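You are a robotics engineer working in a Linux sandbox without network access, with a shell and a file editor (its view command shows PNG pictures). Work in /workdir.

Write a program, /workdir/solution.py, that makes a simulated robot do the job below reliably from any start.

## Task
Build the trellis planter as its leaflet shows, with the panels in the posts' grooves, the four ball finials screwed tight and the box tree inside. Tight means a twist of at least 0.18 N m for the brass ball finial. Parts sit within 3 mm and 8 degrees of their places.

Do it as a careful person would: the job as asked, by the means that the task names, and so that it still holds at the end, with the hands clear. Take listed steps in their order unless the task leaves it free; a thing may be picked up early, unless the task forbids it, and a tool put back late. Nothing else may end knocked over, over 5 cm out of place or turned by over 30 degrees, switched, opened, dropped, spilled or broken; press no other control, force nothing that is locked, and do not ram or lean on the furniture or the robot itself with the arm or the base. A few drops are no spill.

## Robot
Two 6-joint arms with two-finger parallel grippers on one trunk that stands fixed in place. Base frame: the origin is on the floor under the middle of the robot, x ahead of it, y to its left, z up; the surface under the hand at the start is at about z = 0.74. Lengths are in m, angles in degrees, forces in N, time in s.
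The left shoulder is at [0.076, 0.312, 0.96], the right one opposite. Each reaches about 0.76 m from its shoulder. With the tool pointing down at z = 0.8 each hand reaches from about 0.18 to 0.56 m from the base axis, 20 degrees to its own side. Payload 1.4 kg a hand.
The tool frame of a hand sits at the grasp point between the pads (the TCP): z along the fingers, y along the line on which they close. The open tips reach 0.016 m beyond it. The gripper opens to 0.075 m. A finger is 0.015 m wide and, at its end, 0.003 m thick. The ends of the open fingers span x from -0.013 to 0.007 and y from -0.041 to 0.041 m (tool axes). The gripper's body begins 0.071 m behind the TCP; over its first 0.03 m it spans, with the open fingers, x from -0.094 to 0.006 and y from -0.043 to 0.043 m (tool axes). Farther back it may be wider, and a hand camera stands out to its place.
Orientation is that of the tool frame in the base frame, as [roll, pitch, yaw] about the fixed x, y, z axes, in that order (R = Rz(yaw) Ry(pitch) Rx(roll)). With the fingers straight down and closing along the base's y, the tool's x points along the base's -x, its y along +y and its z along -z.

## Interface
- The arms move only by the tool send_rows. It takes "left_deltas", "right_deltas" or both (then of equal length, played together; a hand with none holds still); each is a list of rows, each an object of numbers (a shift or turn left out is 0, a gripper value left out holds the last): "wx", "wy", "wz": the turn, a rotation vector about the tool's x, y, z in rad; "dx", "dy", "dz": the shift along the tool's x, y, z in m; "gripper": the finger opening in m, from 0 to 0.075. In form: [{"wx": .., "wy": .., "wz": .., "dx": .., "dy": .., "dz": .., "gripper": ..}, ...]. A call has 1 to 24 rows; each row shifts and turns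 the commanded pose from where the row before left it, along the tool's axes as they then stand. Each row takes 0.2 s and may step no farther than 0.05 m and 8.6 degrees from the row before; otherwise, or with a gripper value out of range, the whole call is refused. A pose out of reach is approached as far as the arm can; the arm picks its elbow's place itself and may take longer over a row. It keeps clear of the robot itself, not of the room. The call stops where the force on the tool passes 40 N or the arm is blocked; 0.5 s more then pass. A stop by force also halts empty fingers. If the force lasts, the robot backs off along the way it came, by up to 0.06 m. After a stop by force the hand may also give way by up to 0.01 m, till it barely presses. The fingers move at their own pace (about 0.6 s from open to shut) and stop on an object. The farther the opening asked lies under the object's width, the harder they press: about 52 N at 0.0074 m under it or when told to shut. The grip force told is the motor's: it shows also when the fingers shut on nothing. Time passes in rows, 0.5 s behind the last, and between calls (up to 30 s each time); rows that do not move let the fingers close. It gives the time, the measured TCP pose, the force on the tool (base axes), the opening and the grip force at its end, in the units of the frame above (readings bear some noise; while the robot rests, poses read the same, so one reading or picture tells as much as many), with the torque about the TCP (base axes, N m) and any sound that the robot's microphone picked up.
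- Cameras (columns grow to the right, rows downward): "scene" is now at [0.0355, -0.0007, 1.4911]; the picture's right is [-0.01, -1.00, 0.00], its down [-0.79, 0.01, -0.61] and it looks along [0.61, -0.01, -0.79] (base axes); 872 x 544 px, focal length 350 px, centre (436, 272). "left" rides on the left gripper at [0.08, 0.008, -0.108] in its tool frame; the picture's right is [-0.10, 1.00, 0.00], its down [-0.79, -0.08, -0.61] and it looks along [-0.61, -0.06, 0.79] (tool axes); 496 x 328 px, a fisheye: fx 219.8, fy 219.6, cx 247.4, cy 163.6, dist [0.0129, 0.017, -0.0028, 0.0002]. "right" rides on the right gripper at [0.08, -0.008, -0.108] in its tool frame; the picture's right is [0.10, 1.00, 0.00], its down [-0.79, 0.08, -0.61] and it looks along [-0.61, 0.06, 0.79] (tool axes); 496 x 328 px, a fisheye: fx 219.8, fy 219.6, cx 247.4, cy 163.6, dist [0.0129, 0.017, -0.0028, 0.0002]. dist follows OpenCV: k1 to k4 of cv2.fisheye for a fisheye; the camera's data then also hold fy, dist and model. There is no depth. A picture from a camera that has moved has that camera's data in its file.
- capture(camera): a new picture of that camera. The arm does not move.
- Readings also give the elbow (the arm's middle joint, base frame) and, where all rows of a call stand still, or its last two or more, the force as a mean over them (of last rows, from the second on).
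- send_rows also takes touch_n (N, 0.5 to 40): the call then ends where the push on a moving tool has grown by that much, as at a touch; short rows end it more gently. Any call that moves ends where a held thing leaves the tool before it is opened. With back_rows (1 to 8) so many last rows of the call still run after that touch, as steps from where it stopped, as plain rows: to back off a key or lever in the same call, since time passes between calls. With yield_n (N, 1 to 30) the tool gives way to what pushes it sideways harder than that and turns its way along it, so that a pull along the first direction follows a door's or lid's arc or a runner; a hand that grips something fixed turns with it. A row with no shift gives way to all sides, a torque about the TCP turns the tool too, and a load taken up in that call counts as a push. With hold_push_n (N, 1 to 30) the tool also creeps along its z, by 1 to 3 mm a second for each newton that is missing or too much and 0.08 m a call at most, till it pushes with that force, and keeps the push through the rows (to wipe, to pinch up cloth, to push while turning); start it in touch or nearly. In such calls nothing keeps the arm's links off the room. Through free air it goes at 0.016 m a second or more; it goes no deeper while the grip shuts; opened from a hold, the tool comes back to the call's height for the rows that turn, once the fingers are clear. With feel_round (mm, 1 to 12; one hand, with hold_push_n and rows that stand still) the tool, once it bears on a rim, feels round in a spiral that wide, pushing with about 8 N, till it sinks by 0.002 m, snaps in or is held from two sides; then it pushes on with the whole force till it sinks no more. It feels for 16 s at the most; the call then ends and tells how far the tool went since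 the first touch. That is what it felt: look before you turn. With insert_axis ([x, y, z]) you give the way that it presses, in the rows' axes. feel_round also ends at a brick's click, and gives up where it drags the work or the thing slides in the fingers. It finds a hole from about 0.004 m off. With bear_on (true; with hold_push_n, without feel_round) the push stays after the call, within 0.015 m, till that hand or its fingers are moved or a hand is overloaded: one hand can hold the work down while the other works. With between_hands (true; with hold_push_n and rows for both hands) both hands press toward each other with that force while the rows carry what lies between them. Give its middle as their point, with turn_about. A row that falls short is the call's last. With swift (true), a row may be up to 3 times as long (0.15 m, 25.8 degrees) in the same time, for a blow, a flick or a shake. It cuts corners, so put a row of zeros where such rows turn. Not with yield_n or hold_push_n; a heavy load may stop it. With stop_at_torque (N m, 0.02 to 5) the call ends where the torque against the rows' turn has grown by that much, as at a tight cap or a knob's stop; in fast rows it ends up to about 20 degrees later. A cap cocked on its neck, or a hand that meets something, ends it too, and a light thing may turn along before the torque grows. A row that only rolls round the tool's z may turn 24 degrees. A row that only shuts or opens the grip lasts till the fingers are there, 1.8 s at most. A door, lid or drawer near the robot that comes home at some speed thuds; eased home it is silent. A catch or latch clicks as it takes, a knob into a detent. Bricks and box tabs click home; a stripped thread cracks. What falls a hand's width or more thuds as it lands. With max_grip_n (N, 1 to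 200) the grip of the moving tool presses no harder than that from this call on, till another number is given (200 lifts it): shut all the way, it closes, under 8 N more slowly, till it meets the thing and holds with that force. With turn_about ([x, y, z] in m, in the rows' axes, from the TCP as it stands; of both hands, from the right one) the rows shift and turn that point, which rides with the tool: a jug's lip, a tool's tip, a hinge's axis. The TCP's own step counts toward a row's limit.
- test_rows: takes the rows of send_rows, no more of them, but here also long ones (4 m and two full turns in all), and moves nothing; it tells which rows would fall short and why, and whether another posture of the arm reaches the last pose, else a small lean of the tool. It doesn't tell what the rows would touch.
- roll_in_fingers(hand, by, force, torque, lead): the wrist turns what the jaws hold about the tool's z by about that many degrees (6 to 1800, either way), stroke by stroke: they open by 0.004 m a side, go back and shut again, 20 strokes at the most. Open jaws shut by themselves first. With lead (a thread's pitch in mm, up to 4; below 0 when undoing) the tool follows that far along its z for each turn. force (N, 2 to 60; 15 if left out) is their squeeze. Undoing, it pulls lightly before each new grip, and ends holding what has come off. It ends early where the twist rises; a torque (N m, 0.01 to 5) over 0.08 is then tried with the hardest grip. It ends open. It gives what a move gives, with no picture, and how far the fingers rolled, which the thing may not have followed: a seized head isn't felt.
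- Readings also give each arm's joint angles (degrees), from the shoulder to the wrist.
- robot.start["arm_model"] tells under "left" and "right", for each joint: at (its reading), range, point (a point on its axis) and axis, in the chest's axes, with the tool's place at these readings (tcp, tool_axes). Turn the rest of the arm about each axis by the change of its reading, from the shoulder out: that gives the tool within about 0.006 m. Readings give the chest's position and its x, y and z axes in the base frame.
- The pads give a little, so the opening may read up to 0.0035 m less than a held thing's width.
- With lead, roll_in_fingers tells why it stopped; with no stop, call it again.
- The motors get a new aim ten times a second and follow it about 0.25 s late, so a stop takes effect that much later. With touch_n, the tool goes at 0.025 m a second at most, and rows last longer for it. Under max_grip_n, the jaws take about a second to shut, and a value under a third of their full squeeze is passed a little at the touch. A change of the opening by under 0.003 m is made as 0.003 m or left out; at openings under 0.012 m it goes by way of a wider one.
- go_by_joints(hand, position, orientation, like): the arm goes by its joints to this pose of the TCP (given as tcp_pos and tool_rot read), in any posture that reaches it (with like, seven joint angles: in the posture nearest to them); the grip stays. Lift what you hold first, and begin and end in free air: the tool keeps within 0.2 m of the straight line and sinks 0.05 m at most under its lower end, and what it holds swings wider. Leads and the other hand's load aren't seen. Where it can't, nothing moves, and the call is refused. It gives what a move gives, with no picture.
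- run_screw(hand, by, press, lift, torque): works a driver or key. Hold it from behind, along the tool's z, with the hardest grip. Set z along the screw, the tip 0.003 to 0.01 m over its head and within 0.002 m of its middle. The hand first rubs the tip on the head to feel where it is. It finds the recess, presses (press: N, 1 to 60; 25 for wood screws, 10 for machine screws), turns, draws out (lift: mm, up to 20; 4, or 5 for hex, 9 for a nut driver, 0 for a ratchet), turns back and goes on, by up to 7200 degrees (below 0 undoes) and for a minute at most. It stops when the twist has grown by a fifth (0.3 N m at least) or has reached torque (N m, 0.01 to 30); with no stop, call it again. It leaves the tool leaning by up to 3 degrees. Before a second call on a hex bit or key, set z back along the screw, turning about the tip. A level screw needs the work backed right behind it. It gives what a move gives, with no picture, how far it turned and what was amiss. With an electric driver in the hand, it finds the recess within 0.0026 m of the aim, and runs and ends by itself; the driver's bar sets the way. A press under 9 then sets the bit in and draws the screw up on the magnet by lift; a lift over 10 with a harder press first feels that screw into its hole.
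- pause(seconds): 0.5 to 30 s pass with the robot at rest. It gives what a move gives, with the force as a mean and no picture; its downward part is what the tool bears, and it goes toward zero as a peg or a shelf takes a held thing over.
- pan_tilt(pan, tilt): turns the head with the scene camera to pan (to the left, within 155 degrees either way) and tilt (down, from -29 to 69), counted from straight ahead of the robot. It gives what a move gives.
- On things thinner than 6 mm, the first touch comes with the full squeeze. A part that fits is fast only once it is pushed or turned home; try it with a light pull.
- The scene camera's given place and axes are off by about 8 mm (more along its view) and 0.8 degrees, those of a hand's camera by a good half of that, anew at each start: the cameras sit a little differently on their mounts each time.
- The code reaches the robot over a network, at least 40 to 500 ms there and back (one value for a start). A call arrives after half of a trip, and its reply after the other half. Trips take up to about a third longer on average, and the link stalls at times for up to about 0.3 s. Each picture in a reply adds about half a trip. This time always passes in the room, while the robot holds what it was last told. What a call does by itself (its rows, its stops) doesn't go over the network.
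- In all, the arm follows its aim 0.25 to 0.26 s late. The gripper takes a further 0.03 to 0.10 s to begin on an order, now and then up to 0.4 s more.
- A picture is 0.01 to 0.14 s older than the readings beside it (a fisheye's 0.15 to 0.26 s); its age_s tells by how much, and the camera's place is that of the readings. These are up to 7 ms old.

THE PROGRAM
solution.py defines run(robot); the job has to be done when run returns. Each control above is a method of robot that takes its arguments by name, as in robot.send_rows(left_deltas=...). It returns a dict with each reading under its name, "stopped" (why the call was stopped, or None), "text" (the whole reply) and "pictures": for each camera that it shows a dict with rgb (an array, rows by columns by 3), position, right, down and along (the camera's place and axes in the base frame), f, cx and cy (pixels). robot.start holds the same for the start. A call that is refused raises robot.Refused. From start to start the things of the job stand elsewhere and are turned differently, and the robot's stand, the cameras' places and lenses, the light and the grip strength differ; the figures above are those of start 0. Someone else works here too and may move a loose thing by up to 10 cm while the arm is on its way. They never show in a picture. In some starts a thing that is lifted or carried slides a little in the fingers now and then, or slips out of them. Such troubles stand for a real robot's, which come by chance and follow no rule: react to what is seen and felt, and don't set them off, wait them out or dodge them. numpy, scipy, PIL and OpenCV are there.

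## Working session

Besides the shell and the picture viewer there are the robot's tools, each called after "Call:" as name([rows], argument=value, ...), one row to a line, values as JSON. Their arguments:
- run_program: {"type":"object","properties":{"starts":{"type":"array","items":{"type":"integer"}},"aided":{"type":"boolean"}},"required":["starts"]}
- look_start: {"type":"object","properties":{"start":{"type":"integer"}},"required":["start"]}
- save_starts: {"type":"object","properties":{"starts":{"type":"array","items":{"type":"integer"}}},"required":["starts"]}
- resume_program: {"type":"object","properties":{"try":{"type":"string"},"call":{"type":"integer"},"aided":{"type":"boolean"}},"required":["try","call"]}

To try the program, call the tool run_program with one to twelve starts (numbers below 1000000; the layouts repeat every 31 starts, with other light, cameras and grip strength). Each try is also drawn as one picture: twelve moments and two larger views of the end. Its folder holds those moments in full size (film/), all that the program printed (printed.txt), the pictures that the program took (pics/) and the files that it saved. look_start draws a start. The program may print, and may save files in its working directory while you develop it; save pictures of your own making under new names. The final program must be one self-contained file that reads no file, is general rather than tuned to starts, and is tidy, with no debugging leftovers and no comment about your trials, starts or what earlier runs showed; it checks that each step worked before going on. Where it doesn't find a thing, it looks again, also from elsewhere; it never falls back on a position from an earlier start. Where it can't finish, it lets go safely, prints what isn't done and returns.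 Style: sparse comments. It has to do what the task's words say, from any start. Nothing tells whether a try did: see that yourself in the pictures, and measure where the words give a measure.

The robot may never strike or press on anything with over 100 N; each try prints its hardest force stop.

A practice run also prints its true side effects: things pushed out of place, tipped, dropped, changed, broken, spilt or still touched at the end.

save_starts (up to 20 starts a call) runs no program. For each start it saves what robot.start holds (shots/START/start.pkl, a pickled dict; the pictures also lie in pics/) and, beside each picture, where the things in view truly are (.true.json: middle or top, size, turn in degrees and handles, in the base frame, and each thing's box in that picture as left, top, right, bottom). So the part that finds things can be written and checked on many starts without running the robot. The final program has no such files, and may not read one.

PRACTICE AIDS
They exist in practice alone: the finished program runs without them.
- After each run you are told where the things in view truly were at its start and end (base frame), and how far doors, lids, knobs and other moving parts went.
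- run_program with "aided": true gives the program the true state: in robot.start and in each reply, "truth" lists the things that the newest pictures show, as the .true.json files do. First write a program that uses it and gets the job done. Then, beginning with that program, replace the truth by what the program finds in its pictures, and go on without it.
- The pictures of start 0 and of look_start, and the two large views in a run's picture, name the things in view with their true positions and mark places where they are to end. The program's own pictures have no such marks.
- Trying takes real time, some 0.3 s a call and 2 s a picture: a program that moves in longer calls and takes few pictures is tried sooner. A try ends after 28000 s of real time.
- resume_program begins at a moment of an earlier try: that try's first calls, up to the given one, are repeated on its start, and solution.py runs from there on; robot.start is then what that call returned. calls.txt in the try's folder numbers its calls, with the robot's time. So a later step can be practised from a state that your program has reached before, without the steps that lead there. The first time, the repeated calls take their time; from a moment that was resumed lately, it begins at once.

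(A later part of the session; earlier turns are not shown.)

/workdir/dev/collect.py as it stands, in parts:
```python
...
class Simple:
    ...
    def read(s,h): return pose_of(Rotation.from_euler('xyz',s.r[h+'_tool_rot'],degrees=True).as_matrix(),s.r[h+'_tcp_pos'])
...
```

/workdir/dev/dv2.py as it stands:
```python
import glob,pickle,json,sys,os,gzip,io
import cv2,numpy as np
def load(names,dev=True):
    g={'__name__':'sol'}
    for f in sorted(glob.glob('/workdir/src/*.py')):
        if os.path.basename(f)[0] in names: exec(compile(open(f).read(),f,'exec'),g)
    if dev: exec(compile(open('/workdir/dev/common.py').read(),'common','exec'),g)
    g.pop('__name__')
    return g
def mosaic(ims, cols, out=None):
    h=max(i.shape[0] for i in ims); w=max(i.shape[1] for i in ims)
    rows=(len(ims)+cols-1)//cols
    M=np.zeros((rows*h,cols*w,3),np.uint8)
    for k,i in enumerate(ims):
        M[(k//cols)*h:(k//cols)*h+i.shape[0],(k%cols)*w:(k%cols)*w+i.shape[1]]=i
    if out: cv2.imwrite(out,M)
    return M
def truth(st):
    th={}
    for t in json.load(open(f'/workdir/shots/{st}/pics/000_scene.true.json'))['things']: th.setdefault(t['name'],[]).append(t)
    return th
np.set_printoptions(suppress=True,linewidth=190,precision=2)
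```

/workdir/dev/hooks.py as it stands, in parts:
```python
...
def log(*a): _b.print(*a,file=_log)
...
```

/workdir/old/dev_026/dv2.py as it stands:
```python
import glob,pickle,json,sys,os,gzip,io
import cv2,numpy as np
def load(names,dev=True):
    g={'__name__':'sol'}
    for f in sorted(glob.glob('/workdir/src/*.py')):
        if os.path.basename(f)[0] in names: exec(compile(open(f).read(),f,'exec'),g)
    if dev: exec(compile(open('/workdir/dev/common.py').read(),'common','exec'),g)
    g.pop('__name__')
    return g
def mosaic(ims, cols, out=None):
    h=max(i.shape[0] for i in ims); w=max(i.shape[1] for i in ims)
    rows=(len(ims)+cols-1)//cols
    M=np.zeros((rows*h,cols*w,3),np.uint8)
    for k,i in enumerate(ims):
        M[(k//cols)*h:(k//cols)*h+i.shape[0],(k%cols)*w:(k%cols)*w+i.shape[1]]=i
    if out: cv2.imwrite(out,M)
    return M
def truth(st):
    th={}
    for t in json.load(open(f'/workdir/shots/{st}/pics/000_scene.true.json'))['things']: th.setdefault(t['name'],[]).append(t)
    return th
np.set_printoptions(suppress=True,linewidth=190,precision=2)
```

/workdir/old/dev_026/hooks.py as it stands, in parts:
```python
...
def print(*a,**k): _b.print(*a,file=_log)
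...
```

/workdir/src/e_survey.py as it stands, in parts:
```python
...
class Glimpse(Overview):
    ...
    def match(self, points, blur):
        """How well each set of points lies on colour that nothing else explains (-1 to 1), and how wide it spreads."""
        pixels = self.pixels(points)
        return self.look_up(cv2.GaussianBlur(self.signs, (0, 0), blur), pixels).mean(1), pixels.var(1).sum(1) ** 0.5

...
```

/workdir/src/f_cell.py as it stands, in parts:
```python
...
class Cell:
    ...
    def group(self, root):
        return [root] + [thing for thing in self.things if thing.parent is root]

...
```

```bash
cd /workdir && sed -n '/== fetch_finial\/9 call 516/,/TROUBLE thread_on/p' runs/033_start85/log.txt | cut -c1-170 | head -130
```

```text
== fetch_finial/9 call 516 t 1082 real 1454
cost 0 of 63
way right finial [397.3 -307.1 740.0 | 0.0 0.0 0.0] tool [394.3 -307.1 765.5 | 180.0 0.0 178.8]
   look 249 call 519 finial 0.88 moved [-3.1  0.7 -0.4] [ 0.   0.1 -0. ] (0.2s)
   look 250 call 521 finial 0.75 moved [0.1 1.6 0.2] [-0. -0.  0.] (0.2s)
   look 251 call 523 finial 0.78 moved [-0.5 -0.4  0.3] [-0. -0. -0.] (0.2s)
settled right [-1.1  0.4 -1.2] q [ -1.  38. 106.  36.  90.   0.]
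   look 252 call 528 finial 0.79 moved [-0.6 -0.2 -0.5] [-0.  -0.1 -0. ] (0.3s)
   look 253 call 528 finial 0.78 moved [0. 0. 0.] [0. 0. 0.] (0.2s)
gap 0.0245
== thread_on/9 call 528 t 1118 real 1483
   look 254 call 532 base+post+rim 0.74 moved [-0.6  4.   1.5] [ 0.4 -0.1 -0.2] (1.0s)
   look 255 call 532 finial 0.74 moved [ 0.2 -0.  -0.1] [-0.  0. -0.] (0.2s)
   look 256 call 532 finial 0.75 moved [0. 0. 0.] [0. 0. 0.] (0.2s)
   look 257 call 532 finial 0.75 moved [0. 0. 0.] [0. 0. 0.] (0.2s)
seen [0. 0.] [ 2.4 -1.7 23.5] tilt 0.5 TRUE [ 56.6 -54.2 147.5] yaw -28 tilt 1
   look 258 call 534 base+post+rim 0.71 moved [0.9 0.3 0.2] [ 0.1 -0.   0.1] (1.1s)
   look 259 call 534 finial 0.69 moved [ 0. -0. -0.] [-0.  -0.1 -0. ] (0.2s)
   look 260 call 534 finial 0.73 moved [ 1.1 -0.   0. ] [-0.1 -3.  -0. ] (0.2s)
   look 261 call 534 finial 0.69 moved [0. 0. 0.] [0. 0. 0.] (0.3s)
   look 262 call 534 finial 0.72 moved [0. 0. 0.] [0. 0. 0.] (0.4s)
seen [0. 0.] [ 0.6  2.5 16.9] tilt 3.2 TRUE [ 53.5 -55.9 141.5] yaw -28 tilt 1
missed [0. 0.] [0.9 1.8 6.6] tilt 0.5 
   look 263 call 538 base+post+rim 0.72 moved [-0.4  0.9 -0.2] [0.1 0.1 0. ] (1.0s)
   look 264 call 538 finial 0.68 moved [ 0.  -0.  -0.2] [-0.  -0.2  0. ] (0.1s)
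   look 265 call 538 finial 0.65 moved [0. 0. 0.] [0. 0. 0.] (0.2s)
   look 266 call 538 finial 0.68 moved [0. 0. 0.] [0. 0. 0.] (0.2s)
   look 267 call 538 finial 0.68 moved [0. 0. 0.] [0. 0. 0.] (0.4s)
seen [-0.4 -0.7] [ 0.4 -1.   3.4] tilt 0.4 TRUE [ 55.4 -56.1 127.5] yaw -28 tilt 0
missed [-0.4 -0.7] [ 0.4 -1.   3.4] tilt 0.4 TRUE [ 55.4 -56.1 127.5] yaw -28 tilt 0
missed [-1.  -0.3] [-0.3  0.4  7. ] tilt 0.2 
   look 268 call 543 base+post+rim 0.69 moved [-0.7  0.  -0.4] [ 0.   0.1 -0.1] (1.1s)
   look 269 call 543 finial 0.62 moved [-0.1 -0.  -0. ] [ 0. -0. -0.] (0.2s)
   look 270 call 543 finial 0.60 moved [0. 0. 0.] [0. 0. 0.] (0.2s)
   look 271 call 543 finial 0.60 moved [0. 0. 0.] [0. 0. 0.] (0.3s)
   look 272 call 543 finial 0.60 moved [0. 0. 0.] [0. 0. 0.] (0.4s)
seen [-1.6 -1.5] [ 0.3 -1.   3.6] tilt 0.5 TRUE [ 55.4 -56.1 127.5] yaw -28 tilt 0
missed [-1.6 -1.5] [ 0.3 -1.   3.6] tilt 0.5 TRUE [ 55.4 -56.1 127.5] yaw -28 tilt 0
   look 273 call 545 base+post+rim 0.68 moved [-0.6 -1.9 -0.7] [-0.1  0.1  0.1] (1.0s)
   look 274 call 545 finial 0.41 moved [-0.7  0.  -0.5] [ 0. -0.  0.] (0.1s)
   look 275 call 545 finial 0.62 moved [-1.1  0.  -1. ] [-0.  -0.1 -0. ] (0.2s)
   look 276 call 545 finial 0.72 moved [0. 0. 0.] [0. 0. 0.] (0.2s)
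   look 277 call 545 finial 0.74 moved [0. 0. 0.] [0. 0. 0.] (0.4s)
seen [-2.6 -1.5] [-3.2 -0.4 12.8] tilt 0.2 TRUE [ 54.1 -59.  135.5] yaw -27 tilt 2
missed [-2.6 -1.5] [-2.  -0.4  9.8] tilt 0.6 
missed [ 0.6 -0.3] [-0.2 -0.3  4.8] tilt 0.2 
missed [1.3 0. ] [2.  0.8 9.5] tilt 0.6 
missed [-1.9 -2.6] [-0.8 -0.3  5. ] tilt 0.5 
   look 278 call 554 base+post+rim 0.70 moved [-1.3  1.4 -0.3] [ 0.1  0.1 -0. ] (1.0s)
   look 279 call 554 finial 0.76 moved [ 0.2  0.  -0.5] [ 0.  -0.2  0. ] (0.2s)
   look 280 call 554 finial 0.75 moved [0. 0. 0.] [0. 0. 0.] (0.2s)
   look 281 call 554 finial 0.78 moved [0. 0. 0.] [0. 0. 0.] (0.2s)
seen [-2.2 -3.2] [-0.  -3.4 17.2] tilt 0.7 TRUE [ 57.4 -56.3 139.5] yaw -27 tilt 0
missed [-2.2 -3.2] [-1.3 -2.4  9.3] tilt 0.7 
missed [-1.3  0.9] [-1.2  1.3  9.4] tilt 0.5 
   look 282 call 560 base+post+rim 0.69 moved [ 1.7 -0.4 -0.7] [-0.   0.  -0.1] (0.9s)
   look 283 call 560 finial 0.69 moved [ 0.2 -0.  -0.1] [-0.  -0.2 -0. ] (0.1s)
   look 284 call 560 finial 0.70 moved [0. 0. 0.] [0. 0. 0.] (0.2s)
   look 285 call 560 finial 0.69 moved [0. 0. 0.] [0. 0. 0.] (0.2s)
   look 286 call 560 finial 0.69 moved [0. 0. 0.] [0. 0. 0.] (0.3s)
seen [ 1.5 -1.3] [-0.2 -1.3  4.7] tilt 0.3 TRUE [ 56.4 -56.2 127.5] yaw -27 tilt 0
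missed [ 1.5 -1.3] [-0.2 -1.3  4.7] tilt 0.3 TRUE [ 56.4 -56.2 127.5] yaw -27 tilt 0
missed [ 2.4 -1. ] [ 0.6 -2.1  4.7] tilt 0.4 
   look 287 call 564 base+post+rim 0.68 moved [-0.4  0.2  1. ] [ 0.1 -0.1  0.3] (0.9s)
   look 288 call 564 finial 0.69 moved [ 0.1 -0.  -0.3] [-0.   0.1 -0. ] (0.2s)
   look 289 call 564 finial 0.69 moved [0. 0. 0.] [0. 0. 0.] (0.2s)
   look 290 call 564 finial 0.69 moved [0. 0. 0.] [0. 0. 0.] (0.2s)
   look 291 call 564 finial 0.70 moved [0. 0. 0.] [0. 0. 0.] (0.3s)
seen [2.9 2.6] [ 3.8  4.2 15.2] tilt 0.3 TRUE [ 50.9 -51.6 137.5] yaw -28 tilt 1
missed [2.9 2.6] [3.4 3.9 8.7] tilt 0.5 
missed [ 2.4 -0.9] [ 2.3 -0.5  8.7] tilt 0.3 
missed [0.3 2.1] [1.5 4.  8.7] tilt 0.6 
missed [-0.3  1.5] [1.6 3.7 8.9] tilt 1.1 
   look 292 call 573 base+post+rim 0.70 moved [-0.  1. -0.] [ 0.1  0.  -0.2] (0.9s)
   look 293 call 573 finial 0.74 moved [ 0.1 -0.  -0.2] [-0.   0.1 -0. ] (0.1s)
   look 294 call 573 finial 0.73 moved [0. 0. 0.] [0. 0. 0.] (0.2s)
   look 295 call 573 finial 0.73 moved [0. 0. 0.] [0. 0. 0.] (0.2s)
seen [-3.5 -3.5] [-4.9 -6.2 14.4] tilt 0.6 TRUE [ 59.9 -61.6 137.5] yaw -27 tilt 1
missed [-3.5 -3.5] [-5.  -5.   8.4] tilt 0.1 
missed [-2.5 -2.3] [-1.8 -1.5  8.5] tilt 0.5 
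missed [-0.3  1.5] [-0.2  1.8  8.7] tilt 0.4 
missed [2.3 1.6] [2.6 1.9 8.6] tilt 0.5 
   look 296 call 582 base+post+rim 0.69 moved [ 0.2 -1.  -0.5] [-0.   0.1 -0. ] (0.7s)
   look 297 call 582 finial 0.73 moved [ 0.1 -0.  -0.2] [-0.   0.1 -0. ] (0.2s)
   look 298 call 582 finial 0.73 moved [0. 0. 0.] [0. 0. 0.] (0.2s)
   look 299 call 582 finial 0.76 moved [0. 0. 0.] [0. 0. 0.] (0.2s)
seen [0.8 0.1] [ 0.6  0.8 14.3] tilt 0.1 TRUE [ 53.6 -54.9 137.5] yaw -27 tilt 1
missed [0.8 0.1] [1.2 0.6 8.8] tilt 0.5 
   look 300 call 586 base+post+rim 0.71 moved [-1.2  1.  -0.7] [0.  0.1 0. ] (0.8s)
   look 301 call 586 finial 0.70 moved [-0.   0.  -0.1] [0. 0. 0.] (0.1s)
   look 302 call 586 finial 0.71 moved [0. 0. 0.] [0. 0. 0.] (0.2s)
   look 303 call 586 finial 0.72 moved [0. 0. 0.] [0. 0. 0.] (0.2s)
   look 304 call 586 finial 0.72 moved [0. 0. 0.] [0. 0. 0.] (0.3s)
seen [-3.3 -2.9] [ 0.1 -0.9  4. ] tilt 1.0 TRUE [ 56.4 -56.2 127.5] yaw -27 tilt 0
missed [-3.3 -2.9] [ 0.1 -0.9  4. ] tilt 1.0 TRUE [ 56.4 -56.2 127.5] yaw -27 tilt 0
missed [-4.5 -3.5] [-2.4 -0.8  9.1] tilt 1.2 
missed [-4.2 -4.7] [-3.7 -3.9  8.9] tilt 0.5 
   look 305 call 592 base+post+rim 0.72 moved [ 0.4 -0.8  0.6] [ 0.  -0.1  0. ] (0.8s)
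   look 306 call 592 finial 0.77 moved [ 0.1  0.  -0.1] [ 0.   0.1 -0. ] (0.1s)
   look 307 call 592 finial 0.77 moved [0. 0. 0.] [0. 0. 0.] (0.2s)
seen [-1.7 -4.9] [-3.1 -3.3 15.1] tilt 0.2 TRUE [ 58.1 -59.4 138.5] yaw -27 tilt 1
missed [-1.7 -4.9] [-0.7 -3.6  8.3] tilt 0.4 
missed [-1.7  1.7] [-0.7  3.4  8.1] tilt 0.8 
missed [-4.1 -4. ] [-3.1 -2.6  8.3] tilt 0.6 
missed [-3.5 -0.5] [-2.9  0.5  8.3] tilt 0.7 
   look 308 call 601 base+post+rim 0.70 moved [0.5 0.1 0.3] [ 0.  -0.  -0.1] (0.8s)
   look 309 call 601 finial 0.76 moved [ 0.1  0.  -0.2] [ 0.   0.1 -0. ] (0.1s)
   look 310 call 601 finial 0.78 moved [0. 0. 0.] [0. 0. 0.] (0.2s)
   look 311 call 601 finial 0.77 moved [0. 0. 0.] [0. 0. 0.] (0.2s)
seen [ 1.1 -3.3] [ 0.7 -2.2 15.6] tilt 0.2 TRUE [ 57.5 -55.3 139.5] yaw -27 tilt 1
missed [ 1.1 -3.3] [ 2.7 -1.6  7.7] tilt 0.8 
missed [ 2.3 -0.4] [2.8 0.9 7.9] tilt 0.6 
missed [-2.9  0.6] [-1.7  2.5  7.9] tilt 0.8 
missed [-0.  -5.1] [ 1.9 -2.8  8. ] tilt 0.7 
   look 312 call 610 base+post+rim 0.70 moved [-0.7 -0.5 -0.9] [-0.1  0.2  0.2] (0.8s)
   look 313 call 610 finial 0.72 moved [ 0.1 -0.  -0.1] [ 0.  0. -0.] (0.1s)
   look 314 call 610 finial 0.74 moved [0. 0. 0.] [0. 0. 0.] (0.2s)
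   look 315 call 610 finial 0.72 moved [0. 0. 0.] [0. 0. 0.] (0.2s)
   look 316 call 610 finial 0.72 moved [0. 0. 0.] [0. 0. 0.] (0.3s)
seen [-3.4 -5.9] [-3.6 -5.4 16.5] tilt 0.2 TRUE [ 60.  -60.6 140.5] yaw -28 tilt 0
missed [-3.4 -5.9] [-2.8 -4.4  8.5] tilt 0.6 
missed [-5.1 -2.7] [-4.3 -1.1  8.5] tilt 0.9 
missed [3.  0.3] [4.8 2.4 8.5] tilt 1.0 
missed [-0.8  0.6] [0.5 2.3 8.4] tilt 0.7 
   look 317 call 619 base+post+rim 0.71 moved [-0.2  0.9 -0.2] [ 0.1 -0.  -0. ] (0.8s)
   look 318 call 619 finial 0.73 moved [ 0.  -0.  -0.1] [0.  0.1 0. ] (0.1s)
   look 319 call 619 finial 0.73 moved [0. 0. 0.] [0. 0. 0.] (0.1s)
   look 320 call 619 finial 0.75 moved [0. 0. 0.] [0. 0. 0.] (0.2s)
   look 321 call 619 finial 0.74 moved [0. 0. 0.] [0. 0. 0.] (0.3s)
seen [ 2.7 -1.8] [ 2.8 -1.6 17. ] tilt 0.1 TRUE [ 56.7 -53.2 140.5] yaw -27 tilt 0
```

```bash
cd /workdir && sed -n '/== fetch_finial\/8 call 603/,/TROUBLE thread_on/p' runs/033_start91/log.txt | cut -c1-170 | grep -v "^   look" | head -70; cat src/d_arm.py
```

```text
== fetch_finial/8 call 603 t 1392 real 1743
cost 0 of 63
way right finial [376.7 -397.5 740.0 | 0.0 0.0 0.0] tool [373.9 -396.6 765.5 | 180.0 0.0 162.9]
settled right [-0.6  0.1  0.4] q [-18.  38. 106.  36.  90.  -1.]
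gap 0.0253
== thread_on/8 call 614 t 1429 real 1780
seen [0. 0.] [-0.7 -2.6 27. ] tilt 0.1 TRUE [ 58.  -56.  152.5] yaw 3 tilt 1
seen [0. 0.] [ 0.3  1.2 17.1] tilt 0.1 TRUE [ 54.  -55.  141.5] yaw 4 tilt 1
seen [0. 0.] [-0.8 -1.   2.9] tilt 0.1 TRUE [ 56.  -56.  127.5] yaw 4 tilt 0
missed [0. 0.] [-0.8 -1.   2.9] tilt 0.1 TRUE [ 56.  -56.  127.5] yaw 4 tilt 0
missed [0.8 0.9] [1.4 1.6 6.2] tilt 0.2 
missed [-0.   0.4] [1.  1.7 6.1] tilt 0.3 
missed [-0.4 -0.5] [ 0.  -0.   6.2] tilt 0.1 
seen [ 0.6 -1. ] [ 0.6  0.3 16.1] tilt 0.2 TRUE [ 55.  -55.  141.5] yaw 4 tilt 0
seen [ 0.6 -1. ] [-0.5 -1.   3.1] tilt 0.1 TRUE [ 56.  -56.  127.5] yaw 4 tilt 0
missed [ 0.6 -1. ] [-0.5 -1.   3.1] tilt 0.1 TRUE [ 56.  -56.  127.5] yaw 4 tilt 0
missed [ 1.7 -0.3] [ 1.4 -0.5  6.8] tilt 0.1 
missed [-0.8  0.9] [-0.2  2.9  6.9] tilt 0.5 
seen [-1.1  0.1] [-1.  -1.   3.1] tilt 0.1 TRUE [ 56.  -56.  127.5] yaw 5 tilt 0
missed [-1.1  0.1] [-1.  -1.   3.1] tilt 0.1 TRUE [ 56.  -56.  127.5] yaw 5 tilt 0
seen [-1.1  0.9] [-0.1  0.7 14.9] tilt 0.1 TRUE [ 55.  -55.  139.5] yaw 5 tilt 0
missed [-1.1  0.9] [-0.9  1.1  7.3] tilt 0.2 
missed [-2.1 -2.6] [-3.1 -3.9  7.3] tilt 0.4 
seen [-1.2 -2.1] [-1.  -1.1  3.3] tilt 0.6 TRUE [ 56.  -56.  127.5] yaw 5 tilt 0
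missed [-1.2 -2.1] [-1.  -1.1  3.3] tilt 0.6 TRUE [ 56.  -56.  127.5] yaw 5 tilt 0
seen [2.6 0.4] [-1.4 -1.6  3.7] tilt 0.6 TRUE [ 57.  -56.  127.5] yaw 5 tilt 0
missed [2.6 0.4] [-1.4 -1.6  3.7] tilt 0.6 TRUE [ 57.  -56.  127.5] yaw 5 tilt 0
seen [4.2 1.2] [ 6.9  2.  16.9] tilt 0.3 TRUE [ 53.  -48.  141.5] yaw 6 tilt 1
missed [4.2 1.2] [4.7 1.7 7.6] tilt 0.3 
missed [3.3 0.7] [2.7 1.5 7.5] tilt 0.0 
missed [ 1.7 -2.2] [ 2.3 -1.4  7.3] tilt 0.2 
missed [-2.3 -0.4] [-2.1  0.9  7.6] tilt 0.7 
seen [ 0.6 -3.3] [ 0.2 -2.8 16.8] tilt 0.2 TRUE [ 58.  -54.  140.5] yaw 6 tilt 1
missed [ 0.6 -3.3] [ 0.6 -3.2  7.9] tilt 0.4 
missed [1. 0.] [0.6 0.4 7.8] tilt 0.2 
missed [-2.9 -1.4] [-3.  -1.6  7.5] tilt 0.2 
missed [-1.4 -3.2] [-1.3 -3.2  7.4] tilt 0.3 
seen [2.1 3.4] [ 0.9  3.4 16. ] tilt 0.1 TRUE [ 52.  -54.  139.5] yaw 6 tilt 1
missed [2.1 3.4] [2.7 3.4 7.7] tilt 0.4 
missed [ 0.3 -2.1] [ 0.5 -1.7  7.6] tilt 0.4 
missed [ 2.3 -0.2] [3.  0.6 7.5] tilt 0.3 
missed [-3.4 -0.4] [-3.1  0.1  7.7] tilt 0.1 
seen [0.6 3. ] [ 1.8  1.6 15.9] tilt 0.0 TRUE [ 53.  -53.  139.5] yaw 6 tilt 1
missed [0.6 3. ] [1.6 4.2 8. ] tilt 0.3 
missed [-0.6  0.7] [-0.1  1.3  7.5] tilt 0.3 
missed [-2.   1.8] [-2.2  2.   7.7] tilt 0.2 
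missed [0.8 2.5] [0.8 2.6 7.5] tilt 0.1 
seen [-2.7 -2.8] [-3.2 -2.2 15.4] tilt 0.0 TRUE [ 57.  -58.  139.5] yaw 6 tilt 0
seen [-2.7 -2.8] [-1.2 -1.5  4. ] tilt 0.5 TRUE [ 56.  -56.  127.5] yaw 6 tilt 0
missed [-2.7 -2.8] [-1.2 -1.5  4. ] tilt 0.5 TRUE [ 56.  -56.  127.5] yaw 6 tilt 0
seen [-4.7 -3.2] [-1.2 -1.1  3.9] tilt 0.8 TRUE [ 56.  -56.  127.5] yaw 6 tilt 0
missed [-4.7 -3.2] [-1.2 -1.1  3.9] tilt 0.8 TRUE [ 56.  -56.  127.5] yaw 6 tilt 0
missed [-5.8 -3.8] [-5.6 -3.5  8. ] tilt 0.4 
missed [ 0.8 -0.9] [ 1.3 -0.2  8. ] tilt 0.3 
seen [-1.9 -5.3] [-3.  -5.3 14.7] tilt 0.3 TRUE [ 60.  -57.  138.5] yaw 6 tilt 1
missed [-1.9 -5.3] [-1.2 -4.4  7.7] tilt 0.1 
missed [-4.3 -3.3] [-3.9 -2.5  7.7] tilt 0.2 
missed [ 2.9 -1.3] [ 3.3 -0.2  7.6] tilt 0.5 
missed [3.4 2.5] [4.4 3.9 7.7] tilt 0.4 
seen [ 0.8 -3.6] [ 0.4 -2.8 15.5] tilt 0.1 TRUE [ 58.  -54.  139.5] yaw 6 tilt 0
missed [ 0.8 -3.6] [ 2.1 -2.3  7.9] tilt 0.6 
missed [-2.5  2.3] [-1.8  4.2  7.7] tilt 0.6 
missed [-5.3 -2. ] [-4.8 -1.2  7.9] tilt 0.1 
missed [-0.7  3.3] [0.1 4.3 7.9] tilt 0.7 
TROUBLE thread_on/8 the finial does not go on call 715


# ---------------------------------------------------------------- arms

class Trouble(Exception):
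    """A step could not be done."""


class OutOfReach(Trouble):
    """No way to do a step was found."""


FRICTION = np.array([0.4, 1.25, 0.95, 0.8, 0.7, 0.62])
STIFFNESS = np.array([80.0, 80, 80, 10, 10, 10])
BACKLASH = np.array([0.13, 0.08, 0.08, 0.05, 0.05, 0.1])
JOINT_DOUBT = np.array([1.0, 1.2, 1.4, 1.6, 1.4, 2.0])
JOINT_PLAY = np.array([0.08, 0.12, 0.15, 0.2, 0.15, 0.2])
ROW_KEYS = ('dx', 'dy', 'dz', 'wx', 'wy', 'wz')
FULL_OPENING = 75 * MM
THREAD_PITCH = 1 * MM
WIDTHS = {'base': 8 * MM, 'post': 24 * MM, 'panel': 6 * MM, 'rim': 27 * MM, 'finial': 26 * MM, 'tree': 54 * MM}


def read_pose(reply, side):
    rotation = Rotation.from_euler('xyz', reply[side + '_tool_rot'], degrees=True)
    return pose_of(rotation.as_matrix(), reply[side + '_tcp_pos'])


class Arm:
    """One arm, moved in true poses: it allows for the joints' errors, friction and sag."""

    def __init__(self, robot, side, estimate):
        self.robot, self.side, self.estimate = robot, side, estimate
        self.errors = estimate.forget(JointErrors(None, self), JOINT_DOUBT)
        self.tool = estimate.forget(JointErrors(self.errors, self), JOINT_PLAY)
        mount = inv(read_pose(robot.start, side)) @ camera_pose(robot.start['pictures'][side])
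        self.camera = estimate.forget(Frame(self.tool, mount), doubt((3.5, 3.5, 5.5), 0.4))
        shapes = [finger_shapes(mirror) for mirror in (1, -1)]
        self.outlines = [Frame(self.tool, np.eye(4), edges) for edges, _ in shapes]
        self.fingers = [Frame(self.tool, np.eye(4), bulk) for _, bulk in shapes]
        self.bulk = [*self.fingers, Frame(self.tool, np.eye(4), hand_shape())]
        self.housing = Frame(self.tool, mount, CAMERA_HOUSING)
        self.palm = Frame(self.tool, np.eye(4), pivot=(-3 * MM, 0, 7 * MM))
        self.reading = inverse(side, read_pose(robot.start, side))[0]
        self.slack, self.sag, self.friction = np.zeros(6), np.zeros(6), FRICTION.copy()
        self.command, self.held, self.errand, self.tries, self.load = None, None, None, 0, 0.0
        self.take(robot.start)

    @property
    def joints(self):
        return self.reading + self.slack + self.errors.local + self.tool.local

    @property
    def pose(self):
        return forward(self.side, self.joints)

    @property
    def hold(self):
        """The tool's pose in the frame of the part that it holds."""
        return inv(self.palm.local @ self.held.local)

    @property
    def has_dropped(self):
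        return self.held is not None and self.gap < WIDTHS[self.held.kind] / 3

    def solve(self, pose):
        q, margin = inverse(self.side, pose)
        return q, min(margin, joint_room(q - self.errors.local))

    def margin(self, pose):
        return self.solve(pose)[1]

    def wrist(self, pose):
        return link_frames(self.side, inverse(self.side, pose)[0])[4]

    def take(self, reply, through=()):
        """Takes in a reply's readings; `through` are the readings passed on the way."""
        way = np.diff([self.reading, *through, inverse(self.side, read_pose(reply, self.side))[0]], axis=0)
        for step in way:
            self.slack = np.clip(self.slack - step, -BACKLASH, BACKLASH)
        self.reading = self.reading + way.sum(0)
        keep = np.exp(-np.abs(way).sum() / 60)
        self.tool.local = self.tool.local * keep
        self.estimate.forget(self.tool, JOINT_PLAY * np.sqrt(1 - keep ** 2), keep)
        self.estimate.loosen(self.errors, np.full(6, 0.04 * np.sqrt(1 - keep ** 2)))
        self.gap = reply[self.side + '_finger_gap']
        for finger, mirror in zip(self.outlines + self.fingers, (1, -1, 1, -1)):
            finger.local = shift(y=mirror * self.gap / 2)

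    def droop(self, q):
        """How far above these joint angles the motors must aim to hold the arm and its load there."""
        if not self.load:
            return self.sag
        centre = apply(forward(self.side, q) @ inv(self.pose), self.held.at)
        return self.sag + np.degrees(9.81 * self.load * joint_twists(self.side, q, centre)[2] / STIFFNESS)

    def drag(self, q):
        """How far friction holds each joint back; at the shoulder it grows with the reach."""
        reach = np.linalg.norm((forward(self.side, q)[:3, 3] - shoulder(self.side))[:2])
        return self.friction * [1, 0.4 + 2 * reach, 1, 1, 1, 1]

    def resync(self):
        """Sets the commanded pose, which a stop leaves unknown, to where the arm is."""
        pose = forward(self.side, self.reading + self.droop(self.joints))
        position = pose[:3, 3].round(4)
        angles = Rotation.from_matrix(pose[:3, :3]).as_euler('xyz', degrees=True).round(1)
        self.command = forward(self.side, self.reading)
        with suppress(self.robot.Refused):
            self.take(self.robot.go_by_joints(hand=self.side, position=position.tolist(), orientation=angles.tolist()))
            self.command = pose_of(Rotation.from_euler('xyz', angles, degrees=True).as_matrix(), position)

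    def send(self, aims, opening=None, through=()):
        """Plays one row for each joint aim. Returns whether all of them ran."""
        if self.command is None:
            self.resync()
        rows = []
        for aim in aims:
            goal = forward(self.side, aim)
            distance, angle = apart(self.command, goal)
            for left in range(int(max(distance / 0.048, angle / 8.3)) + 1, 0, -1):
                step = (step_between(self.command, goal) / left).round(4)
                self.command = self.command @ step_pose(step)
                rows.append(dict(zip(ROW_KEYS, step.tolist())))
        if opening is not None:
            rows[0]['gripper'] = opening
        for first in range(0, len(rows), 24):
            reply = self.robot.send_rows(**{self.side + '_deltas': rows[first:first + 24]})
            if reply['stopped'] or cut_short(reply):
                self.take(reply)
                self.resync()
                return False
        self.take(reply, through)
        return True

    def follow(self, path, opening=None, free=True, lead=0.0):
        """Moves through true joint angles, one row each. In free air it learns from where it ends."""
        path = np.vstack([self.joints, path]) - self.errors.local - self.tool.local
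        speed = np.diff(path, axis=0)
        pace = np.abs(speed).max(1, keepdims=True)
        way = np.clip(speed / (pace + 1e-6) * pace.sum() / 0.1, -1, 1)
        readings = path[1:] + way * BACKLASH - (1 - np.abs(way)) * self.slack
        aims = [q + sense * self.drag(q) + self.droop(q) + lead for q, sense in zip(readings, way)]
        done = self.send(aims + [aims[-1]] * 2 + [readings[-1] + self.droop(readings[-1])], opening, readings[:-3])
        moving = np.abs(speed[-8:].sum(0)) > 0.8
        if self.has_dropped:
            raise Trouble(f'the {self.held.kind} slipped out of the fingers')
        if free and not done:
            passed = np.linalg.norm(path - self.reading, axis=1).argmin()
            self.send([q + self.droop(q) for q in path[passed::-1]])
            raise Trouble('the arm was stopped on its way')
        if free:
            error = np.clip(readings[-1] - self.reading, -1.5, 1.5) * moving
            self.friction = np.clip(self.friction + 0.08 * error * way[-1], 0.6 * FRICTION, 1.5 * FRICTION)
            self.sag += 0.15 * error
        return done

    def line(self, *poses, speed=0.02, **options):
        """Moves along straight lines; `speed` is the longest row."""
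        path, start = [], self.pose
        for goal in poses:
            distance, angle = apart(start, goal)
            path += [between(start, goal, share) for share in eased(max(distance / speed, angle / (250 * speed)))]
            start = goal
        solved = [self.solve(pose) for pose in path]
        if min(margin for _, margin in solved) < min(0.0, self.margin(self.pose)):
            raise Trouble('a pose is out of reach')
        return self.follow([q for q, _ in solved], **options)

    def settle(self, goal):
        """Moves to a pose at which the hand may touch something. Returns how far from it it stays."""
        for _ in range(3):
            if not self.line(goal, free=False) or not 2 * MM < apart(self.pose, goal)[0] < 9 * MM:
                break
        return apart(self.pose, goal)[0]

    def rise(self, height, **options):
        """Goes straight up, as far as the reach allows."""
        goals = [shift(z=z) @ self.pose for z in np.linspace(height, 0, 8)]
        self.line(next(goal for goal in goals if self.margin(goal) >= min(self.margin(self.pose), 2) - 1e-6), **options)

    def swing(self, goal, **options):
        """Moves straight in joint space."""
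        start, (end, margin) = self.joints, self.solve(goal)
        if margin < 0:
            raise Trouble('a pose is out of reach')
        distance, angle = apart(self.pose, goal)
        rows = max(distance / 0.03, angle / 6.5, np.abs(end - start).max() / 7)
        return self.follow([start + share * (end - start) for share in eased(rows)], **options)

    def haul(self, pose, lead):
        """Pulls a load along the table, aiming ahead by `lead`. Returns the lead that it should have had."""
        self.line(pose, speed=0.01, free=False, lead=lead)
        lead = np.clip(lead + 0.8 * (inverse(self.side, pose)[0] - self.joints), -7, 7)
        self.relax()
        return lead

    def relax(self):
        """Stops pressing on whatever the hand touches."""
        return self.send([self.reading + self.droop(self.joints)])

    def grip(self, opening, force=200):
        rows = {self.side + '_deltas': [{'gripper': float(opening)}]}
        self.take(self.robot.send_rows(max_grip_n=force, **rows))

    def roll(self, degrees, torque):
        """Turns what lies between the jaws clockwise. Returns how far, and whether it met that torque."""
        reply = self.robot.roll_in_fingers(hand=self.side, by=degrees, force=20, torque=torque,
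                                           lead=np.sign(degrees) * THREAD_PITCH / MM)
        self.take(reply)
        self.resync()
        return reply['fingers rolled'], 'rose to the torque' in reply['text']


def eased(rows):
    """Shares of a move, row by row, that start and end gently; `rows` is its length at full speed."""
    steps = np.r_[0.35, 0.7, np.ones(int(np.ceil(max(rows - 2.2, 0)))), 0.7, 0.35, 0.15]
    if rows < 1:
        steps = np.ones(int(4 + 3 * rows))
    return np.cumsum(steps) / steps.sum()


def cut_short(reply):
    return 'commanded pose' in reply['text'] or 'out of reach' in reply['text']
```

```bash
cd /workdir && cat > dev/t26.py <<'EOF'
import glob,re,numpy as np
rows=[]
for f in sorted(glob.glob('/workdir/runs/03[1-3]_*/log.txt')):
    blocks=re.split(r'^== ',open(f).read(),flags=re.M)
    for b in blocks:
        if not b.startswith('thread_on'): continue
        miss=[];last=None;seq=[];prev=None
        for l in b.split('\n'):
            m=re.match(r'(seen|missed) \[[^\]]*\] \[([^\]]*)\]',l)
            if m:
                v=[float(x) for x in m.group(2).split()]
                if m.group(1)=='missed': seq.append('%.1f%s'%(v[2],'*' if prev==v else ''));prev=None
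                else: last=v;prev=v
        if 'seated' in b: print(f.split('/')[-2],' '.join(seq[:14]),'-> ON %.1f'%last[2])
EOF
python dev/t26.py | awk '{print}' | cut -c1-120 | awk '{k=$1; $1=""; a[k]=a[k] " |" $0} END{for(k in a) print k a[k]}' | sort | sed 's/-> ON /=>/g'
```

```text
031_start68 | 5.7 =>1.8 | =>0.5 | 5.5* 5.9 5.1 =>0.6 | =>0.7
031_start70 | 4.9 5.7* 5.6 5.4 =>0.5 | =>1.3 | 5.8 5.9 =>1.8 | =>1.1
031_start73 | 4.9 5.2 =>-0.4 | =>0.8 | 6.1 6.0 6.2 =>2.0 | =>0.4
031_start74 | =>1.8 | =>2.1 | =>1.1 | =>1.5
031_start75 | =>2.0 | =>0.9 | =>1.0 | =>1.0
031_start76 | =>0.8 | =>0.5 | 5.6* =>0.3 | =>0.7
031_start78 | 5.2 =>1.3 | 5.3* 6.0 5.3 =>0.0 | =>1.4 | 5.9* 5.2 6.8 5.9 4.5 6.0* =>0.7
031_start79 | 4.1* =>-0.8 | =>1.2 | =>0.6 | 4.5 5.8* 7.1 5.9 =>0.4
032_start80 | =>0.4 | =>1.6 | =>1.1 | 4.7 4.9 4.6 4.6 5.4 5.5 5.6 5.5 5.6 5.4 5.8 4.8* =>1.2
032_start81 | =>1.5 | =>0.8 | 5.0 6.0* 5.5 =>0.7 | =>0.8
032_start82 | =>0.6 | =>0.8 | 5.4* 5.2 5.2 =>0.2 | =>0.6
032_start84 | 5.8 =>2.1 | 4.6 5.1 5.1 =>1.5 | =>0.8 | =>1.2
032_start85 | =>0.5 | =>0.9 | =>2.2 | 5.4* 5.7 5.8 5.6 =>0.1
032_start86 | 6.1 =>2.3 | =>1.2 | =>0.7 | 4.5 5.8 6.0 6.0 =>1.6
032_start88 | 4.6 4.6 =>0.0 | =>1.9 | 6.2* =>0.8 | =>1.8
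032_start89 | 4.8* =>-0.1 | =>0.5 | 5.7 6.4 5.9 6.0 6.3 6.3 6.6 6.2 6.1 6.3 6.3 6.3 5.8 6.1 =>0.6 | 6.2* 5.4 =>1.0
032_start90 | =>1.1 | =>-0.2 | 4.9* =>-0.5 | 4.9 4.9 4.9 5.0 =>1.1
032_start91 | =>-1.7 | =>0.5 | =>-0.4 | =>-0.4
033_start80 | =>1.1
033_start81 | =>0.9
033_start82 | =>1.1
033_start83 | 2.7* 8.3 8.0 =>2.3
033_start84 | 5.6* 5.8 5.6 5.8 =>0.8
033_start86 | 4.6 5.0 5.0 5.2 5.7 6.0 =>0.7
033_start87 | 5.9 6.1 6.4 6.4 6.7 6.8 7.0 =>0.6
033_start88 | =>1.5
033_start89 | =>1.2
033_start90 | =>1.4
```

```bash
cd /workdir && sed -n '/== seek\/10 call 515/,/TROUBLE seek/p' runs/033_start83/log.txt | cut -c1-150 | grep -v "^   look" | head -40; sed -n '/== seek\/10 call 470/,/TROUBLE seek/p' runs/033_start90/log.txt | cut -c1-150 | grep -v "^   look" | head -30; cat dev/t24.py; cat dev/show.py
```

```text
== seek/10 call 515 t 1062 real 1354
cost 1 of 14
peer 250 right [ 0.638 -0.232  0.74 ] [539.4 -231.7 967.2 | -179.8 20.2 -173.2]
   guess [ 0.637 -0.237  0.797] tilt 29 score 0.78
cost 11 of 9
peer 251 right [ 0.637 -0.237  0.797] [533.3 -165.6 966.0 | 180.0 35.1 151.3]
   guess [ 0.697 -0.242  0.908] tilt 48 score 0.76
cost 1001 of 0
cost 5 of 12
peer 252 right [ 0.662 -0.25   0.74 ] [500.7 -141.2 966.4 | 179.7 35.1 149.7]
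   guess [ 0.623 -0.234  0.81 ] tilt 26 score 0.73
cost 5 of 9
peer 255 right [ 0.623 -0.234  0.81 ] [520.6 -307.5 979.8 | 179.6 35.1 -138.6]
   guess [ 0.669 -0.21   0.912] tilt 21 score 0.84
cost 9 of 2
peer 256 right [ 0.669 -0.21   0.912] [544.8 -216.3 1083.0 | 180.0 35.5 -171.7]
   guess [ 0.69  -0.22   0.942] tilt 31 score 0.89
      fit [674.3 -245.9 890.4 | 25.7 -17.4 -179.0] -> [669.7 -257.0 884.6 | 30.3 -16.5 -178.4] 0.32 merit 264.0
cost 5 of 13
peer 257 right [ 0.66  -0.232  0.74 ] [466.7 -241.8 968.6 | 179.9 35.3 -173.7]
   guess [ 0.644 -0.225  0.911] tilt 1 score 0.81
cost 12 of 2
peer 258 right [ 0.644 -0.225  0.911] [518.7 -229.0 1078.9 | 179.8 34.9 -172.8]
   guess [ 0.66  -0.211  0.994] tilt 81 score 0.97
cost 1001 of 0
cost 1 of 14
peer 259 right [ 0.637 -0.232  0.74 ] [537.7 -232.0 963.9 | 179.9 19.8 -173.4]
   guess [ 0.637 -0.234  0.792] tilt 39 score 0.76
cost 11 of 9
peer 262 right [ 0.637 -0.234  0.792] [530.5 -311.8 966.3 | 179.6 35.2 -138.9]
   guess [ 0.71  -0.254  0.926] tilt 81 score 0.84
cost 1001 of 0
cost 1 of 18
peer 265 right [ 0.56 -0.28  0.74] [473.3 -330.1 966.8 | 179.8 20.1 -142.9]
   guess [ 0.624 -0.234  0.801] tilt 15 score 0.67
cost 8 of 10
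peer 266 right [ 0.624 -0.234  0.801] [519.3 -163.2 969.9 | -179.9 34.9 152.0]
   guess [ 0.671 -0.215  0.924] tilt 124 score 0.85
cost 27 of 1
peer 267 right [ 0.671 -0.215  0.924] [546.1 -220.0 1089.2 | -179.9 34.4 -172.0]
== seek/10 call 470 t 1033 real 1331
cost 5 of 8
peer 214 right [ 0.741 -0.219  0.74 ] [551.5 -238.8 966.7 | -180.0 35.0 -173.3]
   guess [ 0.718 -0.223  0.876] tilt 8 score 0.85
cost 33 of 2
peer 215 right [ 0.718 -0.223  0.876] [537.9 -241.5 1097.7 | 179.9 35.5 -173.5]
   guess [ 0.709 -0.219  0.985] tilt 71 score 0.98
cost 1001 of 0
cost 5 of 10
peer 216 right [ 0.704 -0.222  0.74 ] [537.7 -129.2 966.7 | 179.7 34.9 152.0]
   guess [ 0.676 -0.211  0.815] tilt 31 score 0.79
cost 5 of 8
peer 217 right [ 0.676 -0.211  0.815] [556.2 -225.6 984.1 | -180.0 35.2 -171.8]
   guess [ 0.7   -0.21   0.952] tilt 15 score 0.95
cost 1001 of 0
cost 1 of 19
peer 220 right [ 0.56 -0.28  0.74] [463.8 -281.4 966.6 | 179.9 20.0 -177.8]
   guess [ 0.654 -0.243  0.831] tilt 10 score 0.55
cost 8 of 8
peer 221 right [ 0.654 -0.243  0.831] [549.7 -181.4 999.8 | 179.9 34.9 150.6]
   guess [ 0.691 -0.219  0.887] tilt 25 score 0.86
cost 27 of 3
peer 222 right [ 0.691 -0.219  0.887] [569.6 -231.7 1054.6 | -179.8 34.7 -172.6]
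   guess [ 0.68  -0.225  0.961] tilt 14 score 0.79
      fit [694.7 -224.9 902.9 | -1.4 -13.8 6.4] -> [686.3 -205.0 893.0 | 7.4 -15.7 5.5] 0.38 merit 364.5
cost 1 of 23
peer 225 right [ 0.56  -0.14   0.757] [500.4 -215.0 983.4 | -179.8 20.1 -127.2]
   guess [ 0.664 -0.234  0.858] tilt 157 score 0.42
cost 25 of 5
peer 226 right [ 0.664 -0.234  0.858] [543.3 -244.5 1025.7 | -180.0 35.0 -173.8]
"""t24.py runs..: offline multi-view inspect on recorded triples of peers"""
from show import *
import time,re,warnings
warnings.simplefilter('ignore')
for s in SHAPES.values(): pass
def rec(run,l):
    k=int(l.split()[1]);spot=np.array(re.search(r'\[(.*?)\]',l).group(1).split(),float)
    job,v,(part,),screens,d=get(run,k)
    for s in screens:
        if not hasattr(s.shape,'tints'): s.shape.tints=set()
    pic=dict(rgb=v.rgb,f=v.focal[0],fy=v.focal[1],cx=v.centre[0]+.5,cy=v.centre[1]+.5,dist=v.dist)
    return job,Glimpse(pic,v.camera).keep(Frame(None,np.eye(4)),part,[s for s in screens if s is not part and s is not job.rest]),part,spot,d,k
ims=[];V=os.environ.get('V')
for run in sys.argv[1:]:
    run,_,sel=run.partition(':')
    L=[l for l in open(glob.glob(f'/workdir/runs/{run}*')[0]+'/log.txt') if l.startswith(('peer','FOUND'))]
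    idx=[i for i,l in enumerate(L) if l.startswith('FOUND') and l.split()[1] in os.environ.get('KINDS','finial')]
    if sel.startswith('p'): idx=[int(x) for x in sel[1:].split(',')];L+=['']
    elif sel: idx=[idx[int(i)] for i in sel.split(',')]
    for i in idx:
        l=L[i];R=[rec(run,x) for x in L[i-3:i]];t0=time.time()
        job,_,part,_,d,k=R[-1];spot=R[0][3];views=[];sc=[]
        for r in R:
            job.estimate.forget(r[1].camera,doubt(1.5,.3));views.append(r[1])
            pose,s=job.guess(views,part,spot);spot=centre_of(part,pose);sc.append('%.2f'%s)
        t1=time.time();fits=[];sup=job.suppose
        job.suppose=lambda *a:(fits.append(sup(*a)),fits[-1])[1]
        best=job.identify(views,part,pose)
        ds=lambda p:'%s tilt %.0f az %.0f'%((centre_of(part,p)*1000).round(),tilt_of(p),np.degrees(np.arctan2(p[1,2],p[0,2])))
        print(run[-10:],k,'%.0f+%.0fs'%(t1-t0,time.time()-t1),sc,'colour',ds(pose),'| OLD',l.strip()[6:150])
        for m,s,p in sorted(fits,key=lambda f:-f[0])[:3 if V else 1]: print('      %.0f %.2f'%(m,s),ds(p),brief(p) if V else '',job.possible(part,p),'NONE' if best is None else '')
        p=max(fits,key=lambda f:f[0])[2] if best is None else best
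        job.lay(part,p,doubt(.3,.1))
        for r in R:
            v=r[1];job.estimate.find(v,[part],v.screens,0.)
            c=v.pixels(centre_of(part)).astype(int);rr=40 if part.kind=='finial' else 80 if part.kind=='post' else 150;s=100/rr
            im=overlay(v,[part],v.screens,s)
            cs,_=cv2.findContours(cv2.resize((v.signs>.5).astype(np.uint8),None,fx=s,fy=s,interpolation=0),cv2.RETR_LIST,cv2.CHAIN_APPROX_NONE);cv2.drawContours(im,cs,-1,(0,0,255),1)
            im=cv2.getRectSubPix(im,(200,200),(float(c[0]*s),float(c[1]*s)))
            cv2.putText(im,run[-2:]+' %d'%r[5],(4,16),0,.55,(0,255,255),1,cv2.LINE_AA);ims.append(im)
mosaic(ims,9,'/workdir/v/a.png')
"""show.py run k1 k2 ... [-s scale] [-b x0,y0,x1,y1] [-c cols] [-r refit] [-n no overlay]"""
from dv2 import *
import argparse
globals().update(load('abcdefgh'))
def get(run,k,which='after'):
    d=pickle.load(open(glob.glob(f'/workdir/runs/{run}*')[0]+'/look%03d.pkl'%k,'rb'))
    job,cam,bodies,screens=loads(d[which])
    pic=dict(rgb=cv2.imdecode(d['png'],1),f=d['focal'][0],fy=d['focal'][1],cx=d['centre'][0]+.5,cy=d['centre'][1]+.5,dist=d['dist'])
    return job,View(pic,cam),bodies,screens,d
if __name__=='__main__':
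    p=argparse.ArgumentParser();p.add_argument('run');p.add_argument('k',nargs='+',type=int);p.add_argument('-s',type=float,default=1.5);p.add_argument('-b');p.add_argument('-c',type=int,default=2);p.add_argument('-r',action='store_true');p.add_argument('-n',action='store_true');p.add_argument('-p',action='store_true')
    a=p.parse_args();ims=[]
    for k in a.k:
        job,v,bodies,screens,d=get(a.run,k,'after')
        if a.r: print(k,job.estimate.find(v,bodies,screens),d['a'])
        im=overlay(v,[] if a.n else bodies,screens,a.s)
        if a.b:
            b=[int(float(x)*a.s) for x in a.b.split(',')];im=im[b[1]:b[3],b[0]:b[2]].copy()
        cv2.putText(im,'%d %.2f'%(k,d['a']),(4,16),0,.55,(0,255,255),1,cv2.LINE_AA);ims.append(im)
    mosaic(ims,min(a.c,len(ims)),'/workdir/v/a.png')
```

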